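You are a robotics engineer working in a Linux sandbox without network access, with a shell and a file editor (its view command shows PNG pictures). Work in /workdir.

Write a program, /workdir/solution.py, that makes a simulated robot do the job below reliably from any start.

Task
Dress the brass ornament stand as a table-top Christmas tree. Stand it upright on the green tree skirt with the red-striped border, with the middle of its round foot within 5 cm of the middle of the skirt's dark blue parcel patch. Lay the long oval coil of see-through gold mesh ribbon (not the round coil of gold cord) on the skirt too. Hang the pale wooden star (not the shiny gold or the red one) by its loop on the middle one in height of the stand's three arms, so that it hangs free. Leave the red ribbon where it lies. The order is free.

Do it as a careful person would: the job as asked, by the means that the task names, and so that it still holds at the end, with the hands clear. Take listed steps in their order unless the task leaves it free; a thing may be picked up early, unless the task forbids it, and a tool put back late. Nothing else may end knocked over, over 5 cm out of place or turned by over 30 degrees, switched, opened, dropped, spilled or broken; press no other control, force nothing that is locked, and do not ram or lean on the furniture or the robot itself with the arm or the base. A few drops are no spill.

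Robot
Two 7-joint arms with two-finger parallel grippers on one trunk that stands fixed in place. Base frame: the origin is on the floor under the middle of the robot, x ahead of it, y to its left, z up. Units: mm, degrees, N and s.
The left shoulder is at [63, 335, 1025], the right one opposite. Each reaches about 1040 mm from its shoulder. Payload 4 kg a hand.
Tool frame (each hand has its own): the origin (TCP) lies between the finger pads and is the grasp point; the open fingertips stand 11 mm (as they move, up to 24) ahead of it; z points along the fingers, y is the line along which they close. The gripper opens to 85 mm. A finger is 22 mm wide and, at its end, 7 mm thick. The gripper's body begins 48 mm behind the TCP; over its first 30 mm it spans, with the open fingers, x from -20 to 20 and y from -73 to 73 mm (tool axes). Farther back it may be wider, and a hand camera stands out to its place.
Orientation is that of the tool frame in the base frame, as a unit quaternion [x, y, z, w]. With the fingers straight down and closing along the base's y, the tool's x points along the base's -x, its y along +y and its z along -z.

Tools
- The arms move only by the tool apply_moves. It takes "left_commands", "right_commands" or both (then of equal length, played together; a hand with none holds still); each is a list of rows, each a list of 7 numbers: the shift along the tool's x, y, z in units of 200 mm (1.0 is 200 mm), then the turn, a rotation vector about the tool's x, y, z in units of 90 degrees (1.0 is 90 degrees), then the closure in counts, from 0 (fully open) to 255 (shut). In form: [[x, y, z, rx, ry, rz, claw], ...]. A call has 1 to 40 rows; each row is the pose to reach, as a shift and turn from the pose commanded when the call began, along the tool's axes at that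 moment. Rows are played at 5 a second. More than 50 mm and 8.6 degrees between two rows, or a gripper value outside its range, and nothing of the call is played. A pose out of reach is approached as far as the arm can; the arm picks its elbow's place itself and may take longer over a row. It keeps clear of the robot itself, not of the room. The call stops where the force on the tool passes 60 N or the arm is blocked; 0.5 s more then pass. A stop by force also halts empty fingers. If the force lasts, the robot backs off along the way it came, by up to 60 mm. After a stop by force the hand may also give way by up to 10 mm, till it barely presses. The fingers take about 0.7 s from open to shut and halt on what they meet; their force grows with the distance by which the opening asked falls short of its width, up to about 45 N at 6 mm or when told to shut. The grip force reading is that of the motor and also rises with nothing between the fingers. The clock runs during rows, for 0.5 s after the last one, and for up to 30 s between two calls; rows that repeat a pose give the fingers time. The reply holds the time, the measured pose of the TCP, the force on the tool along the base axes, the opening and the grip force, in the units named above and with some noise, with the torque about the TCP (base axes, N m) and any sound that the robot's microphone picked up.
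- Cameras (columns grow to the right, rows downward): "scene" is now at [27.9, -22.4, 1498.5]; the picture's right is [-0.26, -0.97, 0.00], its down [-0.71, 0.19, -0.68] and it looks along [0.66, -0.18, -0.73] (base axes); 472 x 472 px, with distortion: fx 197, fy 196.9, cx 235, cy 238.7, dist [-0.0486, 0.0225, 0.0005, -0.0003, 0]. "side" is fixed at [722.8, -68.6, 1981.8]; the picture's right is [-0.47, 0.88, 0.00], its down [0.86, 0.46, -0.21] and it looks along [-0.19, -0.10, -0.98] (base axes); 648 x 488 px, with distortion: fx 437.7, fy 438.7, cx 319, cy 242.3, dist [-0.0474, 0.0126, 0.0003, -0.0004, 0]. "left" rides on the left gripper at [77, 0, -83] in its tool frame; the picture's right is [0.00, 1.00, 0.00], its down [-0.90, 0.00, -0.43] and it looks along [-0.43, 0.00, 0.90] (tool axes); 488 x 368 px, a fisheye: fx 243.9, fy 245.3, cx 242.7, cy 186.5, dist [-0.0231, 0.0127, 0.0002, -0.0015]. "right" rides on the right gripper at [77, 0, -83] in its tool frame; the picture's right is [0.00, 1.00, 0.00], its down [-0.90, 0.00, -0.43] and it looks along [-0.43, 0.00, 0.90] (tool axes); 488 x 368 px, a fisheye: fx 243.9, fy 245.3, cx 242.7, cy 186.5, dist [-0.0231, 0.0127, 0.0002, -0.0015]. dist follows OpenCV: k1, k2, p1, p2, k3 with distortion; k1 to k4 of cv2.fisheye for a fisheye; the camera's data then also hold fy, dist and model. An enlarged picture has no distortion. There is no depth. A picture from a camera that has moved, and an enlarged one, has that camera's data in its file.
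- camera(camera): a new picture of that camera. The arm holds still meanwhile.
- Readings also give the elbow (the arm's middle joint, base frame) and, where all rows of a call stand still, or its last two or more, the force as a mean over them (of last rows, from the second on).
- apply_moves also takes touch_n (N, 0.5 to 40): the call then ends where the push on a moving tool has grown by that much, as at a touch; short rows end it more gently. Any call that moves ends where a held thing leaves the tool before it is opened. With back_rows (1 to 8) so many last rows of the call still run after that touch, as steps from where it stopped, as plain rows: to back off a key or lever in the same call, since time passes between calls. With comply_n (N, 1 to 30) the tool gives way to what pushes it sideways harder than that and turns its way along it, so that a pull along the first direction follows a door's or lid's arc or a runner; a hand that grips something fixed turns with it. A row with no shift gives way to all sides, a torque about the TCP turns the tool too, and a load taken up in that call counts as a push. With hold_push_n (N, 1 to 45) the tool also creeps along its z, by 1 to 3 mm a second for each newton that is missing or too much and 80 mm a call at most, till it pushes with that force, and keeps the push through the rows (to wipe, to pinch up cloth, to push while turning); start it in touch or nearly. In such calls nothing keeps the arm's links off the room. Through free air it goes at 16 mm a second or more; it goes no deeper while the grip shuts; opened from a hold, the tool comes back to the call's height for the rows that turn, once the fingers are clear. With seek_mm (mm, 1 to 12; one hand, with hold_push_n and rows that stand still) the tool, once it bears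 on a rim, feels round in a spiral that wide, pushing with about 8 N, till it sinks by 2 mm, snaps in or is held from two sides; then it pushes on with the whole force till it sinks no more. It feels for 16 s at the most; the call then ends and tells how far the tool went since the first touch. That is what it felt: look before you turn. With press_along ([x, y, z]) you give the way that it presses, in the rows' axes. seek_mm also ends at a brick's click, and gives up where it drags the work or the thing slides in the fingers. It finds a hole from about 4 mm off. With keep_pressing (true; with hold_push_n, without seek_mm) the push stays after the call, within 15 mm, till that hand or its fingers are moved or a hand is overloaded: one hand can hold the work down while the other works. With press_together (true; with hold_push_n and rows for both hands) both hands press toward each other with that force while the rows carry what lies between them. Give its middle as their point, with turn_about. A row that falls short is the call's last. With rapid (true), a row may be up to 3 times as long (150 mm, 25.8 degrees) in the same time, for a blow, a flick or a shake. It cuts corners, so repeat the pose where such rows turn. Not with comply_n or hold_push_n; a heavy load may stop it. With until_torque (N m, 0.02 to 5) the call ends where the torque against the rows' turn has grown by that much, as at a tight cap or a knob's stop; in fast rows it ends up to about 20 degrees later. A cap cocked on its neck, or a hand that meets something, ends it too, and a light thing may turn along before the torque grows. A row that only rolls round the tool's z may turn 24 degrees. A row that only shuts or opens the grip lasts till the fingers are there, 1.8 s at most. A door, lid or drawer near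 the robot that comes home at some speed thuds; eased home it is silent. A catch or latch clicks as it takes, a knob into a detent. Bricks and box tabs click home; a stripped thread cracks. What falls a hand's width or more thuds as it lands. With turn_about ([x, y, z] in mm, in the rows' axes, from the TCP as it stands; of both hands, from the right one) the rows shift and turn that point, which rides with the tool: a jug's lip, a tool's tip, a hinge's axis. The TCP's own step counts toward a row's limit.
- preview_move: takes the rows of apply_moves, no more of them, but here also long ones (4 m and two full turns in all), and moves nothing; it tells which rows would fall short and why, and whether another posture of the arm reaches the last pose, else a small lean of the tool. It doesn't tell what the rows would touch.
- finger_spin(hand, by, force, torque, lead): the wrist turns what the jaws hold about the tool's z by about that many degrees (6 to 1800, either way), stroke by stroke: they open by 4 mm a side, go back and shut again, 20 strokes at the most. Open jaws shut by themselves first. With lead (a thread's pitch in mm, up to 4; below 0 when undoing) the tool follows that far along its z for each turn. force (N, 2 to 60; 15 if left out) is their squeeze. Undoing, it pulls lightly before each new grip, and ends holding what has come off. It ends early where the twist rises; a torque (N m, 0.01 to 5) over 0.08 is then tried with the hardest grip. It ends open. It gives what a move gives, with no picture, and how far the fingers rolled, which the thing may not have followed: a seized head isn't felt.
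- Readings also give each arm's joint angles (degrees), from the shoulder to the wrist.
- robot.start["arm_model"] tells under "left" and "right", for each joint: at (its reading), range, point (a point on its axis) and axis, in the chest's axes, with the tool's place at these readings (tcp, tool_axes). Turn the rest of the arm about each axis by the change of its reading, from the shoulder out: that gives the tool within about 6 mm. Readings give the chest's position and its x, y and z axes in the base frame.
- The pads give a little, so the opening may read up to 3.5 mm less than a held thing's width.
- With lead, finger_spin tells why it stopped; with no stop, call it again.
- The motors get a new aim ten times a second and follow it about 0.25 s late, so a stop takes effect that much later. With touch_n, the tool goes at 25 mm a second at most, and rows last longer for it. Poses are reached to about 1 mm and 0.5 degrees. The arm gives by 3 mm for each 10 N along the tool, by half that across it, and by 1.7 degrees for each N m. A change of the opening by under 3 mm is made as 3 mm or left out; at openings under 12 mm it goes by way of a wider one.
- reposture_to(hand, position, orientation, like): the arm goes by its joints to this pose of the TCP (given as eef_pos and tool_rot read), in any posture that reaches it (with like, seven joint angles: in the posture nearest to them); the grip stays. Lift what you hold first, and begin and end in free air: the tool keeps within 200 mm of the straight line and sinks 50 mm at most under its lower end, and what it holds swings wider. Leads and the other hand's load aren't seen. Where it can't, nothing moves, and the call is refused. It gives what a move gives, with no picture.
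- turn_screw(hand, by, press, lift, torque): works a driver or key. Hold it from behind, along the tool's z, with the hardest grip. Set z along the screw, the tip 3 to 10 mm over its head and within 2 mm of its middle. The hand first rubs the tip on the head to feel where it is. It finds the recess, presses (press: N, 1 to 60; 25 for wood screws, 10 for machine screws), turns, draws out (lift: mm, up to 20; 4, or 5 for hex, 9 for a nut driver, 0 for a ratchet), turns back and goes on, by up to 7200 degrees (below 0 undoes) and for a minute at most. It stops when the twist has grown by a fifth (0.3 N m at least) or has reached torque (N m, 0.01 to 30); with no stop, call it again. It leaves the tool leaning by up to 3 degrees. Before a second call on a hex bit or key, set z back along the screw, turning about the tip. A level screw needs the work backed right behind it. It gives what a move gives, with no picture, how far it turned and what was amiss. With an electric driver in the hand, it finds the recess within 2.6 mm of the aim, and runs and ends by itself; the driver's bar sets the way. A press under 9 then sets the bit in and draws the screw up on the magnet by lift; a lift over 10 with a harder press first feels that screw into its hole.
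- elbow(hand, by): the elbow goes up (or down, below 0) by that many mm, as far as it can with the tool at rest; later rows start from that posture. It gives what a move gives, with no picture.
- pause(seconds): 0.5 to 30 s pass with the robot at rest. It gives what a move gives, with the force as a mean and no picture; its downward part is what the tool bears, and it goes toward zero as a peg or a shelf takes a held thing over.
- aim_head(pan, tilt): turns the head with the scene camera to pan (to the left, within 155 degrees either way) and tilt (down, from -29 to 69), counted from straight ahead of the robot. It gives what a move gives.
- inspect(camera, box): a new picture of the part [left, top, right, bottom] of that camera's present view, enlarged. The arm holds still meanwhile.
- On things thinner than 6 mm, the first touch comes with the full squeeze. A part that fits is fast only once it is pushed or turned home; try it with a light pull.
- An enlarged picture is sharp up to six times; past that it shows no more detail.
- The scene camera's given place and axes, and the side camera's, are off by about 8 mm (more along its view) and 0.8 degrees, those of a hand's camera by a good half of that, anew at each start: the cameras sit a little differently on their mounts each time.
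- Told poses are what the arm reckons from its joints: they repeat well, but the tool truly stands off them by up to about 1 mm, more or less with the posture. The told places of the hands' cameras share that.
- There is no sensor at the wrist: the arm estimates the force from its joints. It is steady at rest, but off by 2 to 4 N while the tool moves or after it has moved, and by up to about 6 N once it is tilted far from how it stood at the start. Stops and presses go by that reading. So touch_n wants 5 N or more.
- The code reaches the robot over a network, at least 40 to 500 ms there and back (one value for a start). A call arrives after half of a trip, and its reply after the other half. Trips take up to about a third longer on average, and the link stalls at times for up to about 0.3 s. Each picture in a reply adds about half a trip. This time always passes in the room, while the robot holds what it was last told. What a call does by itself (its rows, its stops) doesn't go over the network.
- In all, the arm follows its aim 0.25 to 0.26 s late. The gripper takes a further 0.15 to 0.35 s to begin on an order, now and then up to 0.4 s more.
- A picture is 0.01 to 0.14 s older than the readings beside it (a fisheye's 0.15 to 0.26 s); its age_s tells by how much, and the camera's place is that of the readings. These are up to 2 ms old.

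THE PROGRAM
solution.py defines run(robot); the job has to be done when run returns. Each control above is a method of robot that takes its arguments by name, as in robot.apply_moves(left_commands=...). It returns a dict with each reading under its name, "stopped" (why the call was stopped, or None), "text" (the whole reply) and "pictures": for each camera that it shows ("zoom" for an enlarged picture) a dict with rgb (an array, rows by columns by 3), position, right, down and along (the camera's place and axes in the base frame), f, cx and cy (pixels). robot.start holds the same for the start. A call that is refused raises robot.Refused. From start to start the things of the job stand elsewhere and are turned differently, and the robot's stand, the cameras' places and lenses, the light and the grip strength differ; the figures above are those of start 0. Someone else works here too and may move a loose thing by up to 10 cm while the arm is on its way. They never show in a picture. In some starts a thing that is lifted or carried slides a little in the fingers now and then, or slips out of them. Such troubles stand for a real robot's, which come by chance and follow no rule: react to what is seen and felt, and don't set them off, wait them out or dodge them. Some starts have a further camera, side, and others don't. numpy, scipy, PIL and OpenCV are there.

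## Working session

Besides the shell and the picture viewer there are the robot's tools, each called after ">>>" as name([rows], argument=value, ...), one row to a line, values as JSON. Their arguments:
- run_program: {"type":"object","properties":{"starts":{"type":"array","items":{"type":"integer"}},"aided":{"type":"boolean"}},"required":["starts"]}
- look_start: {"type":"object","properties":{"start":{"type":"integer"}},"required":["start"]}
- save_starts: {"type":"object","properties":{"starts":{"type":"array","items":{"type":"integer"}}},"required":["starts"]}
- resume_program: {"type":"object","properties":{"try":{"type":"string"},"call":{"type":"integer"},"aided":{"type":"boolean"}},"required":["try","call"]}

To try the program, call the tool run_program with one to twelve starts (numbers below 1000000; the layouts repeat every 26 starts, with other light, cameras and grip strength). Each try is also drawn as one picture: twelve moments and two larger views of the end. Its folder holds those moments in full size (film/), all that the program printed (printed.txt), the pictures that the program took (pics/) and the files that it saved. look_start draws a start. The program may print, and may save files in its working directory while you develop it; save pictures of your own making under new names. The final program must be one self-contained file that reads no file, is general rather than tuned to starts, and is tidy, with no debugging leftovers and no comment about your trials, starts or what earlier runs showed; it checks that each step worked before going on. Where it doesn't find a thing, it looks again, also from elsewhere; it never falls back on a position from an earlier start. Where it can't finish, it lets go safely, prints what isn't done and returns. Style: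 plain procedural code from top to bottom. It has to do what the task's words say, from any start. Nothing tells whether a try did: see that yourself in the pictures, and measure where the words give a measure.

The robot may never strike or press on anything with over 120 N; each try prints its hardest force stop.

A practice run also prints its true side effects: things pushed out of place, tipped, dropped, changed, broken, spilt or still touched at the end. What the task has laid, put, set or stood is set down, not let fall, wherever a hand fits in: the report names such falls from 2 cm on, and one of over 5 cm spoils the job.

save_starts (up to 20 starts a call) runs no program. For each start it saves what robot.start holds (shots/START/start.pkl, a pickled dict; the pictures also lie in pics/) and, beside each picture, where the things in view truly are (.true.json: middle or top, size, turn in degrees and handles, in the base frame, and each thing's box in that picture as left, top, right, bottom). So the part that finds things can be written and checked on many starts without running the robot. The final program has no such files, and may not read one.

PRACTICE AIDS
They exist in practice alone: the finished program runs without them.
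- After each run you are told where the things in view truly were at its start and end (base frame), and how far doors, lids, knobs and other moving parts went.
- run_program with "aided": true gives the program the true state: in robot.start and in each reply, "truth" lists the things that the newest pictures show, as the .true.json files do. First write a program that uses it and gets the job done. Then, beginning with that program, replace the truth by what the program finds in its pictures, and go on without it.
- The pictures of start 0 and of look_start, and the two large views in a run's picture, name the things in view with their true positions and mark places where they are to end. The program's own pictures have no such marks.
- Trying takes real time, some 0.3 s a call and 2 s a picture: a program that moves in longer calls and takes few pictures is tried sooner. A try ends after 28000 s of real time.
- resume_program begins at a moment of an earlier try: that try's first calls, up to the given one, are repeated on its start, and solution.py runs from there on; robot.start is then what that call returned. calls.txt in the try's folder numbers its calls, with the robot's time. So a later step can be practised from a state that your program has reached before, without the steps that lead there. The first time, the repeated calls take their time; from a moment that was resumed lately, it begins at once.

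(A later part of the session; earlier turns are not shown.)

```bash
cd /workdir; mkdir -p dev view; cat > dev/summ.py <<'E'
import pickle, json, glob, numpy as np
for i in range(26):
    s=pickle.load(open(f'shots/{i}/start.pkl','rb'))
    th={}
    for f in glob.glob(f'shots/{i}/pics/*.true.json'):
        for t in json.load(open(f))['things']: th[t['name']]=t
    print(i, list(s['pictures']), s['left_eef_pos'], s['right_eef_pos'], s['chest position'], s['head pan, tilt'])
    for n,t in th.items():
        print('   ',n,{k:v for k,v in t.items() if k not in('name','box','own_corners')})
E
python3 dev/summ.py
```

```text
0 ['scene', 'right', 'left', 'side'] [368.3, 76.3, 1167.9] [319.7, -197.9, 1211.5] [0.0, 0.1, 1025.0] [-14.9, 46.9]
    brass ornament stand {'centre': [489.0, -442.0, 952.0], 'size': [185.0, 201.0, 385.0], 'yaw': -144.0, 'tilt': 0, 'foot_top_z': [760.0, 1145.0]}
    tree skirt {'centre': [726.0, 65.0, 766.0], 'corners': [[579.0, -86.0, 762.0], [974.0, -250.0, 763.0], [895.0, 309.0, 762.0], [415.0, 310.0, 762.0]], 'top_z': 776.0, 'lies_open': 0.26}
    gold wired mesh ribbon {'centre': [708.0, 381.0, 792.0], 'corners': [[511.0, 349.0, 760.0], [893.0, 347.0, 760.0], [889.0, 428.0, 760.0], [515.0, 416.0, 760.0]], 'top_z': 823.0, 'lies_open': 0.14}
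    wooden star ornament {'centre': [430.0, -103.0, 764.0], 'size': [80.0, 8.0, 114.0], 'yaw': 180.0, 'tilt': 90, 'foot_top_z': [760.0, 768.0]}
    middle arm of the stand {'top': [536.0, -486.0, 1022.0], 'size': [6.0, 60.0], 'yaw': 61.0}
1 ['scene', 'right', 'left', 'side'] [459.6, 11.3, 1172.9] [307.4, -342.3, 1213.3] [0.1, 0.0, 1024.8] [-19.2, 43.1]
    brass ornament stand {'centre': [462.0, -524.0, 952.0], 'size': [185.0, 201.0, 385.0], 'yaw': -170.0, 'tilt': 0, 'foot_top_z': [760.0, 1145.0]}
    tree skirt {'centre': [726.0, -35.0, 766.0], 'corners': [[579.0, -186.0, 762.0], [974.0, -350.0, 763.0], [895.0, 209.0, 762.0], [415.0, 210.0, 762.0]], 'top_z': 776.0, 'lies_open': 0.26}
    gold wired mesh ribbon {'centre': [708.0, 281.0, 792.0], 'corners': [[511.0, 249.0, 760.0], [893.0, 247.0, 760.0], [889.0, 328.0, 760.0], [514.0, 316.0, 760.0]], 'top_z': 823.0, 'lies_open': 0.14}
    wooden star ornament {'centre': [430.0, -203.0, 764.0], 'size': [80.0, 8.0, 114.0], 'yaw': 180.0, 'tilt': 90, 'foot_top_z': [760.0, 768.0]}
    middle arm of the stand {'top': [485.0, -584.0, 1022.0], 'size': [6.0, 60.0], 'yaw': 35.0}
2 ['scene', 'right', 'left', 'side'] [456.1, 61.2, 1164.8] [376.4, -264.9, 1174.5] [-0.0, -0.1, 1025.0] [-16.8, 46.9]
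    brass ornament stand {'centre': [541.0, -463.0, 952.0], 'size': [185.0, 201.0, 385.0], 'yaw': -89.0, 'tilt': 0, 'foot_top_z': [760.0, 1145.0]}
    tree skirt {'centre': [776.0, -35.0, 766.0], 'corners': [[629.0, -186.0, 762.0], [1024.0, -350.0, 763.0], [945.0, 209.0, 762.0], [465.0, 210.0, 762.0]], 'top_z': 776.0, 'lies_open': 0.26}
    gold wired mesh ribbon {'centre': [758.0, 281.0, 792.0], 'corners': [[561.0, 249.0, 760.0], [943.0, 247.0, 760.0], [939.0, 328.0, 760.0], [564.0, 316.0, 760.0]], 'top_z': 823.0, 'lies_open': 0.14}
    wooden star ornament {'centre': [480.0, -203.0, 764.0], 'size': [80.0, 8.0, 114.0], 'yaw': 180.0, 'tilt': 90, 'foot_top_z': [760.0, 768.0]}
    middle arm of the stand {'top': [604.0, -450.0, 1022.0], 'size': [6.0, 60.0], 'yaw': 116.0}
3 ['scene', 'right', 'left', 'side'] [361.3, 104.4, 1173.6] [382.5, -255.6, 1165.5] [0.0, 0.1, 1024.8] [-7.6, 46.3]
    brass ornament stand {'centre': [580.0, -359.0, 952.0], 'size': [185.0, 201.0, 385.0], 'yaw': 32.0, 'tilt': 0, 'foot_top_z': [760.0, 1145.0]}
    tree skirt {'centre': [676.0, 66.0, 766.0], 'corners': [[529.0, -86.0, 762.0], [924.0, -250.0, 763.0], [845.0, 310.0, 762.0], [365.0, 310.0, 762.0]], 'top_z': 776.0, 'lies_open': 0.26}
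    gold wired mesh ribbon {'centre': [658.0, 382.0, 792.0], 'corners': [[461.0, 349.0, 760.0], [843.0, 347.0, 760.0], [839.0, 428.0, 760.0], [464.0, 416.0, 760.0]], 'top_z': 823.0, 'lies_open': 0.14}
    wooden star ornament {'centre': [380.0, -103.0, 764.0], 'size': [80.0, 8.0, 114.0], 'yaw': -180.0, 'tilt': 90, 'foot_top_z': [760.0, 768.0]}
    middle arm of the stand {'top': [536.0, -312.0, 1022.0], 'size': [6.0, 60.0], 'yaw': -123.0}
4 ['scene', 'right', 'left', 'side'] [446.6, 109.5, 1092.8] [260.7, -612.8, 1197.1] [-0.2, 0.0, 1024.8] [-14.6, 39.2]
    brass ornament stand {'centre': [660.0, -540.0, 952.0], 'size': [185.0, 201.0, 385.0], 'yaw': -23.0, 'tilt': 0, 'foot_top_z': [760.0, 1145.0]}
    tree skirt {'centre': [776.0, 15.0, 766.0], 'corners': [[629.0, -136.0, 762.0], [1024.0, -300.0, 763.0], [945.0, 259.0, 762.0], [465.0, 260.0, 762.0]], 'top_z': 776.0, 'lies_open': 0.26}
    gold wired mesh ribbon {'centre': [758.0, 331.0, 792.0], 'corners': [[561.0, 299.0, 760.0], [943.0, 297.0, 760.0], [939.0, 378.0, 760.0], [565.0, 366.0, 760.0]], 'top_z': 823.0, 'lies_open': 0.14}
    wooden star ornament {'centre': [480.0, -153.0, 764.0], 'size': [80.0, 8.0, 114.0], 'yaw': 180.0, 'tilt': 90, 'foot_top_z': [760.0, 768.0]}
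    middle arm of the stand {'top': [674.0, -477.0, 1022.0], 'size': [6.0, 60.0], 'yaw': -178.0}
5 ['scene', 'right', 'left', 'side'] [352.9, 131.7, 1167.1] [287.6, -591.8, 1093.2] [0.1, 0.1, 1024.7] [-2.1, 47.2]
    brass ornament stand {'centre': [617.0, -277.0, 952.0], 'size': [185.0, 201.0, 385.0], 'yaw': 88.0, 'tilt': 0, 'foot_top_z': [760.0, 1145.0]}
    tree skirt {'centre': [726.0, 65.0, 766.0], 'corners': [[579.0, -86.0, 762.0], [974.0, -250.0, 763.0], [895.0, 309.0, 762.0], [415.0, 310.0, 762.0]], 'top_z': 776.0, 'lies_open': 0.26}
    gold wired mesh ribbon {'centre': [708.0, 381.0, 792.0], 'corners': [[511.0, 349.0, 760.0], [893.0, 347.0, 760.0], [889.0, 428.0, 760.0], [515.0, 416.0, 760.0]], 'top_z': 823.0, 'lies_open': 0.14}
    wooden star ornament {'centre': [430.0, -103.0, 764.0], 'size': [80.0, 8.0, 114.0], 'yaw': 180.0, 'tilt': 90, 'foot_top_z': [760.0, 768.0]}
    middle arm of the stand {'top': [554.0, -287.0, 1022.0], 'size': [6.0, 60.0], 'yaw': -67.0}
6 ['scene', 'right', 'left', 'side'] [366.2, 86.1, 1174.5] [273.2, -605.6, 1163.1] [-0.0, -0.1, 1024.8] [-12.1, 45.8]
    brass ornament stand {'centre': [527.0, -433.0, 952.0], 'size': [185.0, 201.0, 385.0], 'yaw': 60.0, 'tilt': 0, 'foot_top_z': [760.0, 1145.0]}
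    tree skirt {'centre': [776.0, 65.0, 766.0], 'corners': [[629.0, -86.0, 762.0], [1024.0, -250.0, 763.0], [945.0, 309.0, 762.0], [465.0, 310.0, 762.0]], 'top_z': 776.0, 'lies_open': 0.26}
    gold wired mesh ribbon {'centre': [758.0, 381.0, 792.0], 'corners': [[561.0, 349.0, 760.0], [943.0, 347.0, 760.0], [939.0, 428.0, 760.0], [565.0, 416.0, 760.0]], 'top_z': 823.0, 'lies_open': 0.14}
    wooden star ornament {'centre': [480.0, -103.0, 764.0], 'size': [80.0, 8.0, 114.0], 'yaw': 180.0, 'tilt': 90, 'foot_top_z': [760.0, 768.0]}
    middle arm of the stand {'top': [466.0, -412.0, 1022.0], 'size': [6.0, 60.0], 'yaw': -95.0}
7 ['scene', 'right', 'left', 'side'] [363.3, 97.8, 1161.0] [297.1, -580.4, 1173.0] [-0.0, -0.1, 1024.6] [-6.6, 43.2]
    brass ornament stand {'centre': [660.0, -374.0, 952.0], 'size': [185.0, 201.0, 385.0], 'yaw': -6.0, 'tilt': 0, 'foot_top_z': [760.0, 1145.0]}
    tree skirt {'centre': [726.0, 65.0, 766.0], 'corners': [[579.0, -86.0, 762.0], [974.0, -250.0, 763.0], [895.0, 309.0, 762.0], [415.0, 310.0, 762.0]], 'top_z': 776.0, 'lies_open': 0.26}
    gold wired mesh ribbon {'centre': [708.0, 381.0, 792.0], 'corners': [[511.0, 349.0, 760.0], [893.0, 347.0, 760.0], [889.0, 428.0, 760.0], [515.0, 416.0, 760.0]], 'top_z': 823.0, 'lies_open': 0.14}
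    wooden star ornament {'centre': [430.0, -103.0, 764.0], 'size': [80.0, 8.0, 114.0], 'yaw': 180.0, 'tilt': 90, 'foot_top_z': [760.0, 768.0]}
    middle arm of the stand {'top': [655.0, -309.0, 1022.0], 'size': [6.0, 60.0], 'yaw': -161.0}
8 ['scene', 'right', 'left', 'side'] [355.3, 121.9, 1173.4] [293.4, -590.7, 1163.1] [0.1, -0.1, 1024.7] [-7.6, 49.3]
    brass ornament stand {'centre': [619.0, -361.0, 952.0], 'size': [185.0, 201.0, 385.0], 'yaw': -66.0, 'tilt': 0, 'foot_top_z': [760.0, 1145.0]}
    tree skirt {'centre': [726.0, 65.0, 766.0], 'corners': [[579.0, -86.0, 762.0], [974.0, -250.0, 763.0], [895.0, 309.0, 762.0], [415.0, 310.0, 762.0]], 'top_z': 776.0, 'lies_open': 0.26}
    gold wired mesh ribbon {'centre': [708.0, 381.0, 792.0], 'corners': [[511.0, 349.0, 760.0], [893.0, 347.0, 760.0], [889.0, 428.0, 760.0], [515.0, 416.0, 760.0]], 'top_z': 823.0, 'lies_open': 0.14}
    wooden star ornament {'centre': [430.0, -103.0, 764.0], 'size': [80.0, 8.0, 114.0], 'yaw': 180.0, 'tilt': 90, 'foot_top_z': [760.0, 768.0]}
    middle arm of the stand {'top': [671.0, -324.0, 1022.0], 'size': [6.0, 60.0], 'yaw': 139.0}
9 ['scene', 'right', 'left', 'side'] [459.5, -3.0, 1158.7] [383.2, -385.2, 1177.0] [0.2, -0.2, 1024.9] [-20.5, 44.9]
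    brass ornament stand {'centre': [542.0, -571.0, 952.0], 'size': [185.0, 201.0, 385.0], 'yaw': -138.0, 'tilt': 0, 'foot_top_z': [760.0, 1145.0]}
    tree skirt {'centre': [676.0, -35.0, 766.0], 'corners': [[529.0, -186.0, 762.0], [924.0, -350.0, 763.0], [845.0, 209.0, 762.0], [365.0, 210.0, 762.0]], 'top_z': 776.0, 'lies_open': 0.26}
    gold wired mesh ribbon {'centre': [658.0, 281.0, 792.0], 'corners': [[461.0, 249.0, 760.0], [843.0, 247.0, 760.0], [839.0, 328.0, 760.0], [464.0, 316.0, 760.0]], 'top_z': 823.0, 'lies_open': 0.14}
    wooden star ornament {'centre': [380.0, -203.0, 764.0], 'size': [80.0, 8.0, 114.0], 'yaw': 180.0, 'tilt': 90, 'foot_top_z': [760.0, 768.0]}
    middle arm of the stand {'top': [593.0, -610.0, 1022.0], 'size': [6.0, 60.0], 'yaw': 67.0}
10 ['scene', 'right', 'left', 'side'] [370.5, 65.9, 1137.9] [417.9, -347.4, 1138.5] [-0.0, 0.1, 1024.8] [-11.9, 45.5]
    brass ornament stand {'centre': [648.0, -441.0, 952.0], 'size': [185.0, 201.0, 385.0], 'yaw': -120.0, 'tilt': 0, 'foot_top_z': [760.0, 1145.0]}
    tree skirt {'centre': [726.0, 15.0, 766.0], 'corners': [[579.0, -136.0, 762.0], [974.0, -300.0, 763.0], [895.0, 259.0, 762.0], [415.0, 260.0, 762.0]], 'top_z': 776.0, 'lies_open': 0.26}
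    gold wired mesh ribbon {'centre': [708.0, 331.0, 792.0], 'corners': [[511.0, 299.0, 760.0], [893.0, 297.0, 760.0], [889.0, 378.0, 760.0], [515.0, 366.0, 760.0]], 'top_z': 823.0, 'lies_open': 0.14}
    wooden star ornament {'centre': [430.0, -153.0, 764.0], 'size': [80.0, 8.0, 114.0], 'yaw': 180.0, 'tilt': 90, 'foot_top_z': [760.0, 768.0]}
    middle arm of the stand {'top': [709.0, -463.0, 1022.0], 'size': [6.0, 60.0], 'yaw': 85.0}
11 ['scene', 'right', 'left', 'side'] [455.9, 61.3, 1121.7] [362.2, -404.9, 1163.7] [0.1, -0.0, 1024.8] [-21.7, 46.7]
    brass ornament stand {'centre': [511.0, -528.0, 952.0], 'size': [185.0, 201.0, 385.0], 'yaw': -155.0, 'tilt': 0, 'foot_top_z': [760.0, 1145.0]}
    tree skirt {'centre': [776.0, -35.0, 766.0], 'corners': [[629.0, -186.0, 762.0], [1024.0, -350.0, 763.0], [945.0, 209.0, 762.0], [465.0, 210.0, 762.0]], 'top_z': 776.0, 'lies_open': 0.26}
    gold wired mesh ribbon {'centre': [758.0, 281.0, 792.0], 'corners': [[561.0, 249.0, 760.0], [943.0, 247.0, 760.0], [939.0, 328.0, 760.0], [564.0, 316.0, 760.0]], 'top_z': 823.0, 'lies_open': 0.14}
    wooden star ornament {'centre': [480.0, -203.0, 764.0], 'size': [80.0, 8.0, 114.0], 'yaw': 180.0, 'tilt': 90, 'foot_top_z': [760.0, 768.0]}
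    middle arm of the stand {'top': [548.0, -581.0, 1022.0], 'size': [6.0, 60.0], 'yaw': 50.0}
12 ['scene', 'right', 'left', 'side'] [371.9, 57.0, 1170.1] [262.3, -616.0, 1162.9] [-0.1, 0.1, 1024.7] [-10.1, 41.4]
    brass ornament stand {'centre': [569.0, -385.0, 952.0], 'size': [185.0, 201.0, 385.0], 'yaw': 129.0, 'tilt': 0, 'foot_top_z': [760.0, 1145.0]}
    tree skirt {'centre': [726.0, 65.0, 766.0], 'corners': [[579.0, -86.0, 762.0], [974.0, -250.0, 763.0], [895.0, 309.0, 762.0], [415.0, 310.0, 762.0]], 'top_z': 776.0, 'lies_open': 0.26}
    gold wired mesh ribbon {'centre': [708.0, 381.0, 792.0], 'corners': [[511.0, 349.0, 760.0], [893.0, 347.0, 760.0], [889.0, 428.0, 760.0], [515.0, 416.0, 760.0]], 'top_z': 823.0, 'lies_open': 0.14}
    wooden star ornament {'centre': [430.0, -103.0, 764.0], 'size': [80.0, 8.0, 114.0], 'yaw': 180.0, 'tilt': 90, 'foot_top_z': [760.0, 768.0]}
    middle arm of the stand {'top': [527.0, -434.0, 1022.0], 'size': [6.0, 60.0], 'yaw': -26.0}
13 ['scene', 'right', 'left', 'side'] [371.6, 57.1, 1145.5] [277.3, -604.4, 1162.9] [-0.2, 0.2, 1024.8] [-7.1, 40.3]
    brass ornament stand {'centre': [791.0, -424.0, 952.0], 'size': [185.0, 201.0, 385.0], 'yaw': -66.0, 'tilt': 0, 'foot_top_z': [760.0, 1145.0]}
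    tree skirt {'centre': [776.0, 15.0, 766.0], 'corners': [[629.0, -136.0, 762.0], [1024.0, -300.0, 763.0], [945.0, 259.0, 762.0], [465.0, 260.0, 762.0]], 'top_z': 776.0, 'lies_open': 0.26}
    gold wired mesh ribbon {'centre': [758.0, 331.0, 792.0], 'corners': [[561.0, 299.0, 760.0], [943.0, 297.0, 760.0], [939.0, 378.0, 760.0], [565.0, 366.0, 760.0]], 'top_z': 823.0, 'lies_open': 0.14}
    wooden star ornament {'centre': [480.0, -153.0, 764.0], 'size': [80.0, 8.0, 114.0], 'yaw': 180.0, 'tilt': 90, 'foot_top_z': [760.0, 768.0]}
    middle arm of the stand {'top': [843.0, -387.0, 1022.0], 'size': [6.0, 60.0], 'yaw': 139.0}
14 ['scene', 'right', 'left', 'side'] [367.0, 81.7, 1149.1] [263.3, -609.9, 1135.8] [0.0, -0.2, 1024.8] [-10.8, 48.4]
    brass ornament stand {'centre': [556.0, -444.0, 952.0], 'size': [185.0, 201.0, 385.0], 'yaw': 68.0, 'tilt': 0, 'foot_top_z': [760.0, 1145.0]}
    tree skirt {'centre': [676.0, 65.0, 766.0], 'corners': [[529.0, -86.0, 762.0], [924.0, -250.0, 763.0], [845.0, 309.0, 762.0], [365.0, 310.0, 762.0]], 'top_z': 776.0, 'lies_open': 0.26}
    gold wired mesh ribbon {'centre': [658.0, 381.0, 792.0], 'corners': [[461.0, 349.0, 760.0], [843.0, 347.0, 760.0], [839.0, 428.0, 760.0], [465.0, 416.0, 760.0]], 'top_z': 823.0, 'lies_open': 0.14}
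    wooden star ornament {'centre': [380.0, -103.0, 764.0], 'size': [80.0, 8.0, 114.0], 'yaw': 180.0, 'tilt': 90, 'foot_top_z': [760.0, 768.0]}
    middle arm of the stand {'top': [493.0, -432.0, 1022.0], 'size': [6.0, 60.0], 'yaw': -87.0}
15 ['scene', 'right', 'left', 'side'] [456.2, 60.1, 1152.4] [263.8, -609.4, 1141.6] [-0.2, -0.1, 1024.9] [-10.2, 45.1]
    brass ornament stand {'centre': [617.0, -411.0, 952.0], 'size': [185.0, 201.0, 385.0], 'yaw': 24.0, 'tilt': 0, 'foot_top_z': [760.0, 1145.0]}
    tree skirt {'centre': [676.0, 16.0, 766.0], 'corners': [[529.0, -136.0, 762.0], [924.0, -300.0, 763.0], [845.0, 260.0, 762.0], [365.0, 260.0, 762.0]], 'top_z': 776.0, 'lies_open': 0.26}
    gold wired mesh ribbon {'centre': [658.0, 332.0, 792.0], 'corners': [[461.0, 299.0, 760.0], [843.0, 297.0, 760.0], [839.0, 378.0, 760.0], [464.0, 366.0, 760.0]], 'top_z': 823.0, 'lies_open': 0.14}
    wooden star ornament {'centre': [380.0, -153.0, 764.0], 'size': [80.0, 8.0, 114.0], 'yaw': -180.0, 'tilt': 90, 'foot_top_z': [760.0, 768.0]}
    middle arm of the stand {'top': [580.0, -358.0, 1022.0], 'size': [6.0, 60.0], 'yaw': -131.0}
16 ['scene', 'right', 'left', 'side'] [448.9, 99.3, 1093.0] [262.3, -611.1, 1160.9] [0.0, 0.0, 1024.8] [-8.1, 47.4]
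    brass ornament stand {'centre': [640.0, -380.0, 952.0], 'size': [185.0, 201.0, 385.0], 'yaw': -106.0, 'tilt': 0, 'foot_top_z': [760.0, 1145.0]}
    tree skirt {'centre': [676.0, 16.0, 766.0], 'corners': [[529.0, -136.0, 762.0], [924.0, -300.0, 763.0], [845.0, 260.0, 762.0], [365.0, 260.0, 762.0]], 'top_z': 776.0, 'lies_open': 0.26}
    gold wired mesh ribbon {'centre': [658.0, 332.0, 792.0], 'corners': [[461.0, 299.0, 760.0], [843.0, 297.0, 760.0], [839.0, 378.0, 760.0], [464.0, 366.0, 760.0]], 'top_z': 823.0, 'lies_open': 0.14}
    wooden star ornament {'centre': [380.0, -153.0, 764.0], 'size': [80.0, 8.0, 114.0], 'yaw': -180.0, 'tilt': 90, 'foot_top_z': [760.0, 768.0]}
    middle arm of the stand {'top': [704.0, -385.0, 1022.0], 'size': [6.0, 60.0], 'yaw': 100.0}
17 ['scene', 'right', 'left', 'side'] [359.1, 109.2, 1152.1] [380.6, -258.0, 1158.6] [-0.1, -0.1, 1024.9] [-4.0, 47.2]
    brass ornament stand {'centre': [729.0, -311.0, 952.0], 'size': [185.0, 201.0, 385.0], 'yaw': -127.0, 'tilt': 0, 'foot_top_z': [760.0, 1145.0]}
    tree skirt {'centre': [776.0, 65.0, 766.0], 'corners': [[629.0, -86.0, 762.0], [1024.0, -250.0, 763.0], [945.0, 309.0, 762.0], [465.0, 310.0, 762.0]], 'top_z': 776.0, 'lies_open': 0.26}
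    gold wired mesh ribbon {'centre': [758.0, 381.0, 792.0], 'corners': [[561.0, 349.0, 760.0], [943.0, 347.0, 760.0], [939.0, 428.0, 760.0], [565.0, 416.0, 760.0]], 'top_z': 823.0, 'lies_open': 0.14}
    wooden star ornament {'centre': [480.0, -103.0, 764.0], 'size': [80.0, 8.0, 114.0], 'yaw': 180.0, 'tilt': 90, 'foot_top_z': [760.0, 768.0]}
    middle arm of the stand {'top': [787.0, -340.0, 1022.0], 'size': [6.0, 60.0], 'yaw': 78.0}
18 ['scene', 'right', 'left', 'side'] [368.4, 75.4, 1175.6] [333.3, -317.1, 1191.9] [-0.1, -0.1, 1024.7] [-10.6, 48.6]
    brass ornament stand {'centre': [577.0, -382.0, 952.0], 'size': [185.0, 201.0, 385.0], 'yaw': 80.0, 'tilt': 0, 'foot_top_z': [760.0, 1145.0]}
    tree skirt {'centre': [676.0, -35.0, 766.0], 'corners': [[529.0, -186.0, 762.0], [924.0, -350.0, 763.0], [845.0, 209.0, 762.0], [365.0, 210.0, 762.0]], 'top_z': 776.0, 'lies_open': 0.26}
    gold wired mesh ribbon {'centre': [658.0, 281.0, 792.0], 'corners': [[461.0, 249.0, 760.0], [843.0, 247.0, 760.0], [839.0, 328.0, 760.0], [464.0, 316.0, 760.0]], 'top_z': 823.0, 'lies_open': 0.14}
    wooden star ornament {'centre': [380.0, -203.0, 764.0], 'size': [80.0, 8.0, 114.0], 'yaw': 180.0, 'tilt': 90, 'foot_top_z': [760.0, 768.0]}
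    middle arm of the stand {'top': [512.0, -384.0, 1022.0], 'size': [6.0, 60.0], 'yaw': -75.0}
19 ['scene', 'right', 'left', 'side'] [362.8, 100.4, 1149.4] [380.6, -258.3, 1186.6] [-0.1, -0.2, 1024.7] [-12.0, 48.7]
    brass ornament stand {'centre': [559.0, -397.0, 952.0], 'size': [185.0, 201.0, 385.0], 'yaw': 34.0, 'tilt': 0, 'foot_top_z': [760.0, 1145.0]}
    tree skirt {'centre': [776.0, 66.0, 766.0], 'corners': [[629.0, -86.0, 762.0], [1024.0, -250.0, 763.0], [945.0, 310.0, 762.0], [465.0, 310.0, 762.0]], 'top_z': 776.0, 'lies_open': 0.26}
    gold wired mesh ribbon {'centre': [758.0, 382.0, 792.0], 'corners': [[561.0, 349.0, 760.0], [943.0, 347.0, 760.0], [939.0, 428.0, 760.0], [564.0, 416.0, 760.0]], 'top_z': 823.0, 'lies_open': 0.14}
    wooden star ornament {'centre': [480.0, -103.0, 764.0], 'size': [80.0, 8.0, 114.0], 'yaw': -180.0, 'tilt': 90, 'foot_top_z': [760.0, 768.0]}
    middle arm of the stand {'top': [514.0, -351.0, 1022.0], 'size': [6.0, 60.0], 'yaw': -121.0}
20 ['scene', 'right', 'left', 'side'] [451.1, 89.0, 1120.8] [277.1, -600.9, 1137.8] [-0.2, -0.0, 1024.8] [-5.2, 43.0]
    brass ornament stand {'centre': [798.0, -410.0, 952.0], 'size': [185.0, 201.0, 385.0], 'yaw': 59.0, 'tilt': 0, 'foot_top_z': [760.0, 1145.0]}
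    tree skirt {'centre': [776.0, 65.0, 766.0], 'corners': [[629.0, -86.0, 762.0], [1024.0, -250.0, 763.0], [945.0, 309.0, 762.0], [465.0, 310.0, 762.0]], 'top_z': 776.0, 'lies_open': 0.26}
    gold wired mesh ribbon {'centre': [758.0, 381.0, 792.0], 'corners': [[561.0, 349.0, 760.0], [943.0, 347.0, 760.0], [939.0, 428.0, 760.0], [565.0, 416.0, 760.0]], 'top_z': 823.0, 'lies_open': 0.14}
    wooden star ornament {'centre': [480.0, -103.0, 764.0], 'size': [80.0, 8.0, 114.0], 'yaw': 180.0, 'tilt': 90, 'foot_top_z': [760.0, 768.0]}
    middle arm of the stand {'top': [737.0, -388.0, 1022.0], 'size': [6.0, 60.0], 'yaw': -96.0}
21 ['scene', 'right', 'left', 'side'] [459.3, -23.3, 1142.9] [447.7, -496.8, 1120.2] [-0.0, -0.1, 1024.8] [-19.3, 42.0]
    brass ornament stand {'centre': [580.0, -595.0, 952.0], 'size': [185.0, 201.0, 385.0], 'yaw': 79.0, 'tilt': 0, 'foot_top_z': [760.0, 1145.0]}
    tree skirt {'centre': [726.0, -34.0, 766.0], 'corners': [[579.0, -186.0, 762.0], [974.0, -350.0, 763.0], [895.0, 210.0, 762.0], [415.0, 210.0, 762.0]], 'top_z': 776.0, 'lies_open': 0.26}
    gold wired mesh ribbon {'centre': [708.0, 282.0, 792.0], 'corners': [[511.0, 249.0, 760.0], [893.0, 247.0, 760.0], [889.0, 328.0, 760.0], [514.0, 316.0, 760.0]], 'top_z': 823.0, 'lies_open': 0.14}
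    wooden star ornament {'centre': [430.0, -203.0, 764.0], 'size': [80.0, 8.0, 114.0], 'yaw': -180.0, 'tilt': 90, 'foot_top_z': [760.0, 768.0]}
    middle arm of the stand {'top': [515.0, -596.0, 1022.0], 'size': [6.0, 60.0], 'yaw': -75.0}
22 ['scene', 'right', 'left', 'side'] [439.7, 134.4, 1136.2] [312.1, -209.6, 1218.4] [-0.1, -0.1, 1024.9] [-9.8, 43.1]
    brass ornament stand {'centre': [471.0, -336.0, 952.0], 'size': [185.0, 201.0, 385.0], 'yaw': 3.0, 'tilt': 0, 'foot_top_z': [760.0, 1145.0]}
    tree skirt {'centre': [726.0, 15.0, 766.0], 'corners': [[579.0, -136.0, 762.0], [974.0, -300.0, 763.0], [895.0, 259.0, 762.0], [415.0, 260.0, 762.0]], 'top_z': 776.0, 'lies_open': 0.26}
    gold wired mesh ribbon {'centre': [708.0, 331.0, 792.0], 'corners': [[511.0, 299.0, 760.0], [893.0, 297.0, 760.0], [889.0, 378.0, 760.0], [515.0, 366.0, 760.0]], 'top_z': 823.0, 'lies_open': 0.14}
    wooden star ornament {'centre': [430.0, -153.0, 764.0], 'size': [80.0, 8.0, 114.0], 'yaw': 180.0, 'tilt': 90, 'foot_top_z': [760.0, 768.0]}
    middle arm of the stand {'top': [456.0, -274.0, 1022.0], 'size': [6.0, 60.0], 'yaw': -152.0}
23 ['scene', 'right', 'left', 'side'] [436.5, 144.9, 1128.3] [397.6, -231.9, 1151.7] [-0.0, 0.0, 1024.7] [-12.7, 45.7]
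    brass ornament stand {'centre': [575.0, -451.0, 952.0], 'size': [185.0, 201.0, 385.0], 'yaw': -46.0, 'tilt': 0, 'foot_top_z': [760.0, 1145.0]}
    tree skirt {'centre': [726.0, 65.0, 766.0], 'corners': [[579.0, -86.0, 762.0], [974.0, -250.0, 763.0], [895.0, 309.0, 762.0], [415.0, 310.0, 762.0]], 'top_z': 776.0, 'lies_open': 0.26}
    gold wired mesh ribbon {'centre': [708.0, 381.0, 792.0], 'corners': [[511.0, 349.0, 760.0], [893.0, 347.0, 760.0], [889.0, 428.0, 760.0], [515.0, 416.0, 760.0]], 'top_z': 823.0, 'lies_open': 0.14}
    wooden star ornament {'centre': [430.0, -103.0, 764.0], 'size': [80.0, 8.0, 114.0], 'yaw': 180.0, 'tilt': 90, 'foot_top_z': [760.0, 768.0]}
    middle arm of the stand {'top': [612.0, -398.0, 1022.0], 'size': [6.0, 60.0], 'yaw': 159.0}
24 ['scene', 'right', 'left', 'side'] [368.7, 72.3, 1194.9] [246.9, -620.2, 1186.3] [-0.1, 0.0, 1024.9] [-9.1, 43.8]
    brass ornament stand {'centre': [733.0, -443.0, 952.0], 'size': [185.0, 201.0, 385.0], 'yaw': 159.0, 'tilt': 0, 'foot_top_z': [760.0, 1145.0]}
    tree skirt {'centre': [726.0, 15.0, 766.0], 'corners': [[579.0, -136.0, 762.0], [974.0, -300.0, 763.0], [895.0, 259.0, 762.0], [415.0, 260.0, 762.0]], 'top_z': 776.0, 'lies_open': 0.26}
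    gold wired mesh ribbon {'centre': [708.0, 331.0, 792.0], 'corners': [[511.0, 299.0, 760.0], [893.0, 297.0, 760.0], [889.0, 378.0, 760.0], [515.0, 366.0, 760.0]], 'top_z': 823.0, 'lies_open': 0.14}
    wooden star ornament {'centre': [430.0, -153.0, 764.0], 'size': [80.0, 8.0, 114.0], 'yaw': 180.0, 'tilt': 90, 'foot_top_z': [760.0, 768.0]}
    middle arm of the stand {'top': [721.0, -506.0, 1022.0], 'size': [6.0, 60.0], 'yaw': 4.0}
25 ['scene', 'right', 'left', 'side'] [455.1, 62.9, 1127.3] [371.0, -273.5, 1169.5] [0.0, -0.0, 1024.7] [-17.7, 44.6]
    brass ornament stand {'centre': [502.0, -530.0, 952.0], 'size': [185.0, 201.0, 385.0], 'yaw': 5.0, 'tilt': 0, 'foot_top_z': [760.0, 1145.0]}
    tree skirt {'centre': [726.0, 15.0, 766.0], 'corners': [[579.0, -136.0, 762.0], [974.0, -300.0, 763.0], [895.0, 259.0, 762.0], [415.0, 260.0, 762.0]], 'top_z': 776.0, 'lies_open': 0.26}
    gold wired mesh ribbon {'centre': [708.0, 331.0, 792.0], 'corners': [[511.0, 299.0, 760.0], [893.0, 297.0, 760.0], [889.0, 378.0, 760.0], [515.0, 366.0, 760.0]], 'top_z': 823.0, 'lies_open': 0.14}
    wooden star ornament {'centre': [430.0, -153.0, 764.0], 'size': [80.0, 8.0, 114.0], 'yaw': 180.0, 'tilt': 90, 'foot_top_z': [760.0, 768.0]}
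    middle arm of the stand {'top': [484.0, -468.0, 1022.0], 'size': [6.0, 60.0], 'yaw': -150.0}
```

```bash
cd /workdir; cat > dev/mont.py <<'E'
import pickle, sys, numpy as np, cv2
from PIL import Image
cam=sys.argv[1]; ids=[int(a) for a in sys.argv[3:]]; nc=int(sys.argv[2])
ims=[]
for i in ids:
    s=pickle.load(open(f'shots/{i}/start.pkl','rb'))
    im=s['pictures'][cam]['rgb'].copy()
    cv2.putText(im,str(i),(5,25),0,0.9,(255,255,0),2)
    ims.append(im)
H=max(i.shape[0] for i in ims);W=max(i.shape[1] for i in ims)
nr=(len(ims)+nc-1)//nc
M=np.zeros((nr*H,nc*W,3),np.uint8)
for k,im in enumerate(ims):
    M[k//nc*H:k//nc*H+im.shape[0],k%nc*W:k%nc*W+im.shape[1]]=im
Image.fromarray(M).save('view/mont.png'); print(M.shape)
E
python3 dev/mont.py side 3 0 1 2 3 4 5 6 7 8; cp view/mont.png view/m1.png;python3 dev/mont.py scene 4 0 1 2 3 4 5 6 7 8 9 10 11; cp view/mont.png view/m2.png
```

```text
(1464, 1944, 3)
(1416, 1888, 3)
```

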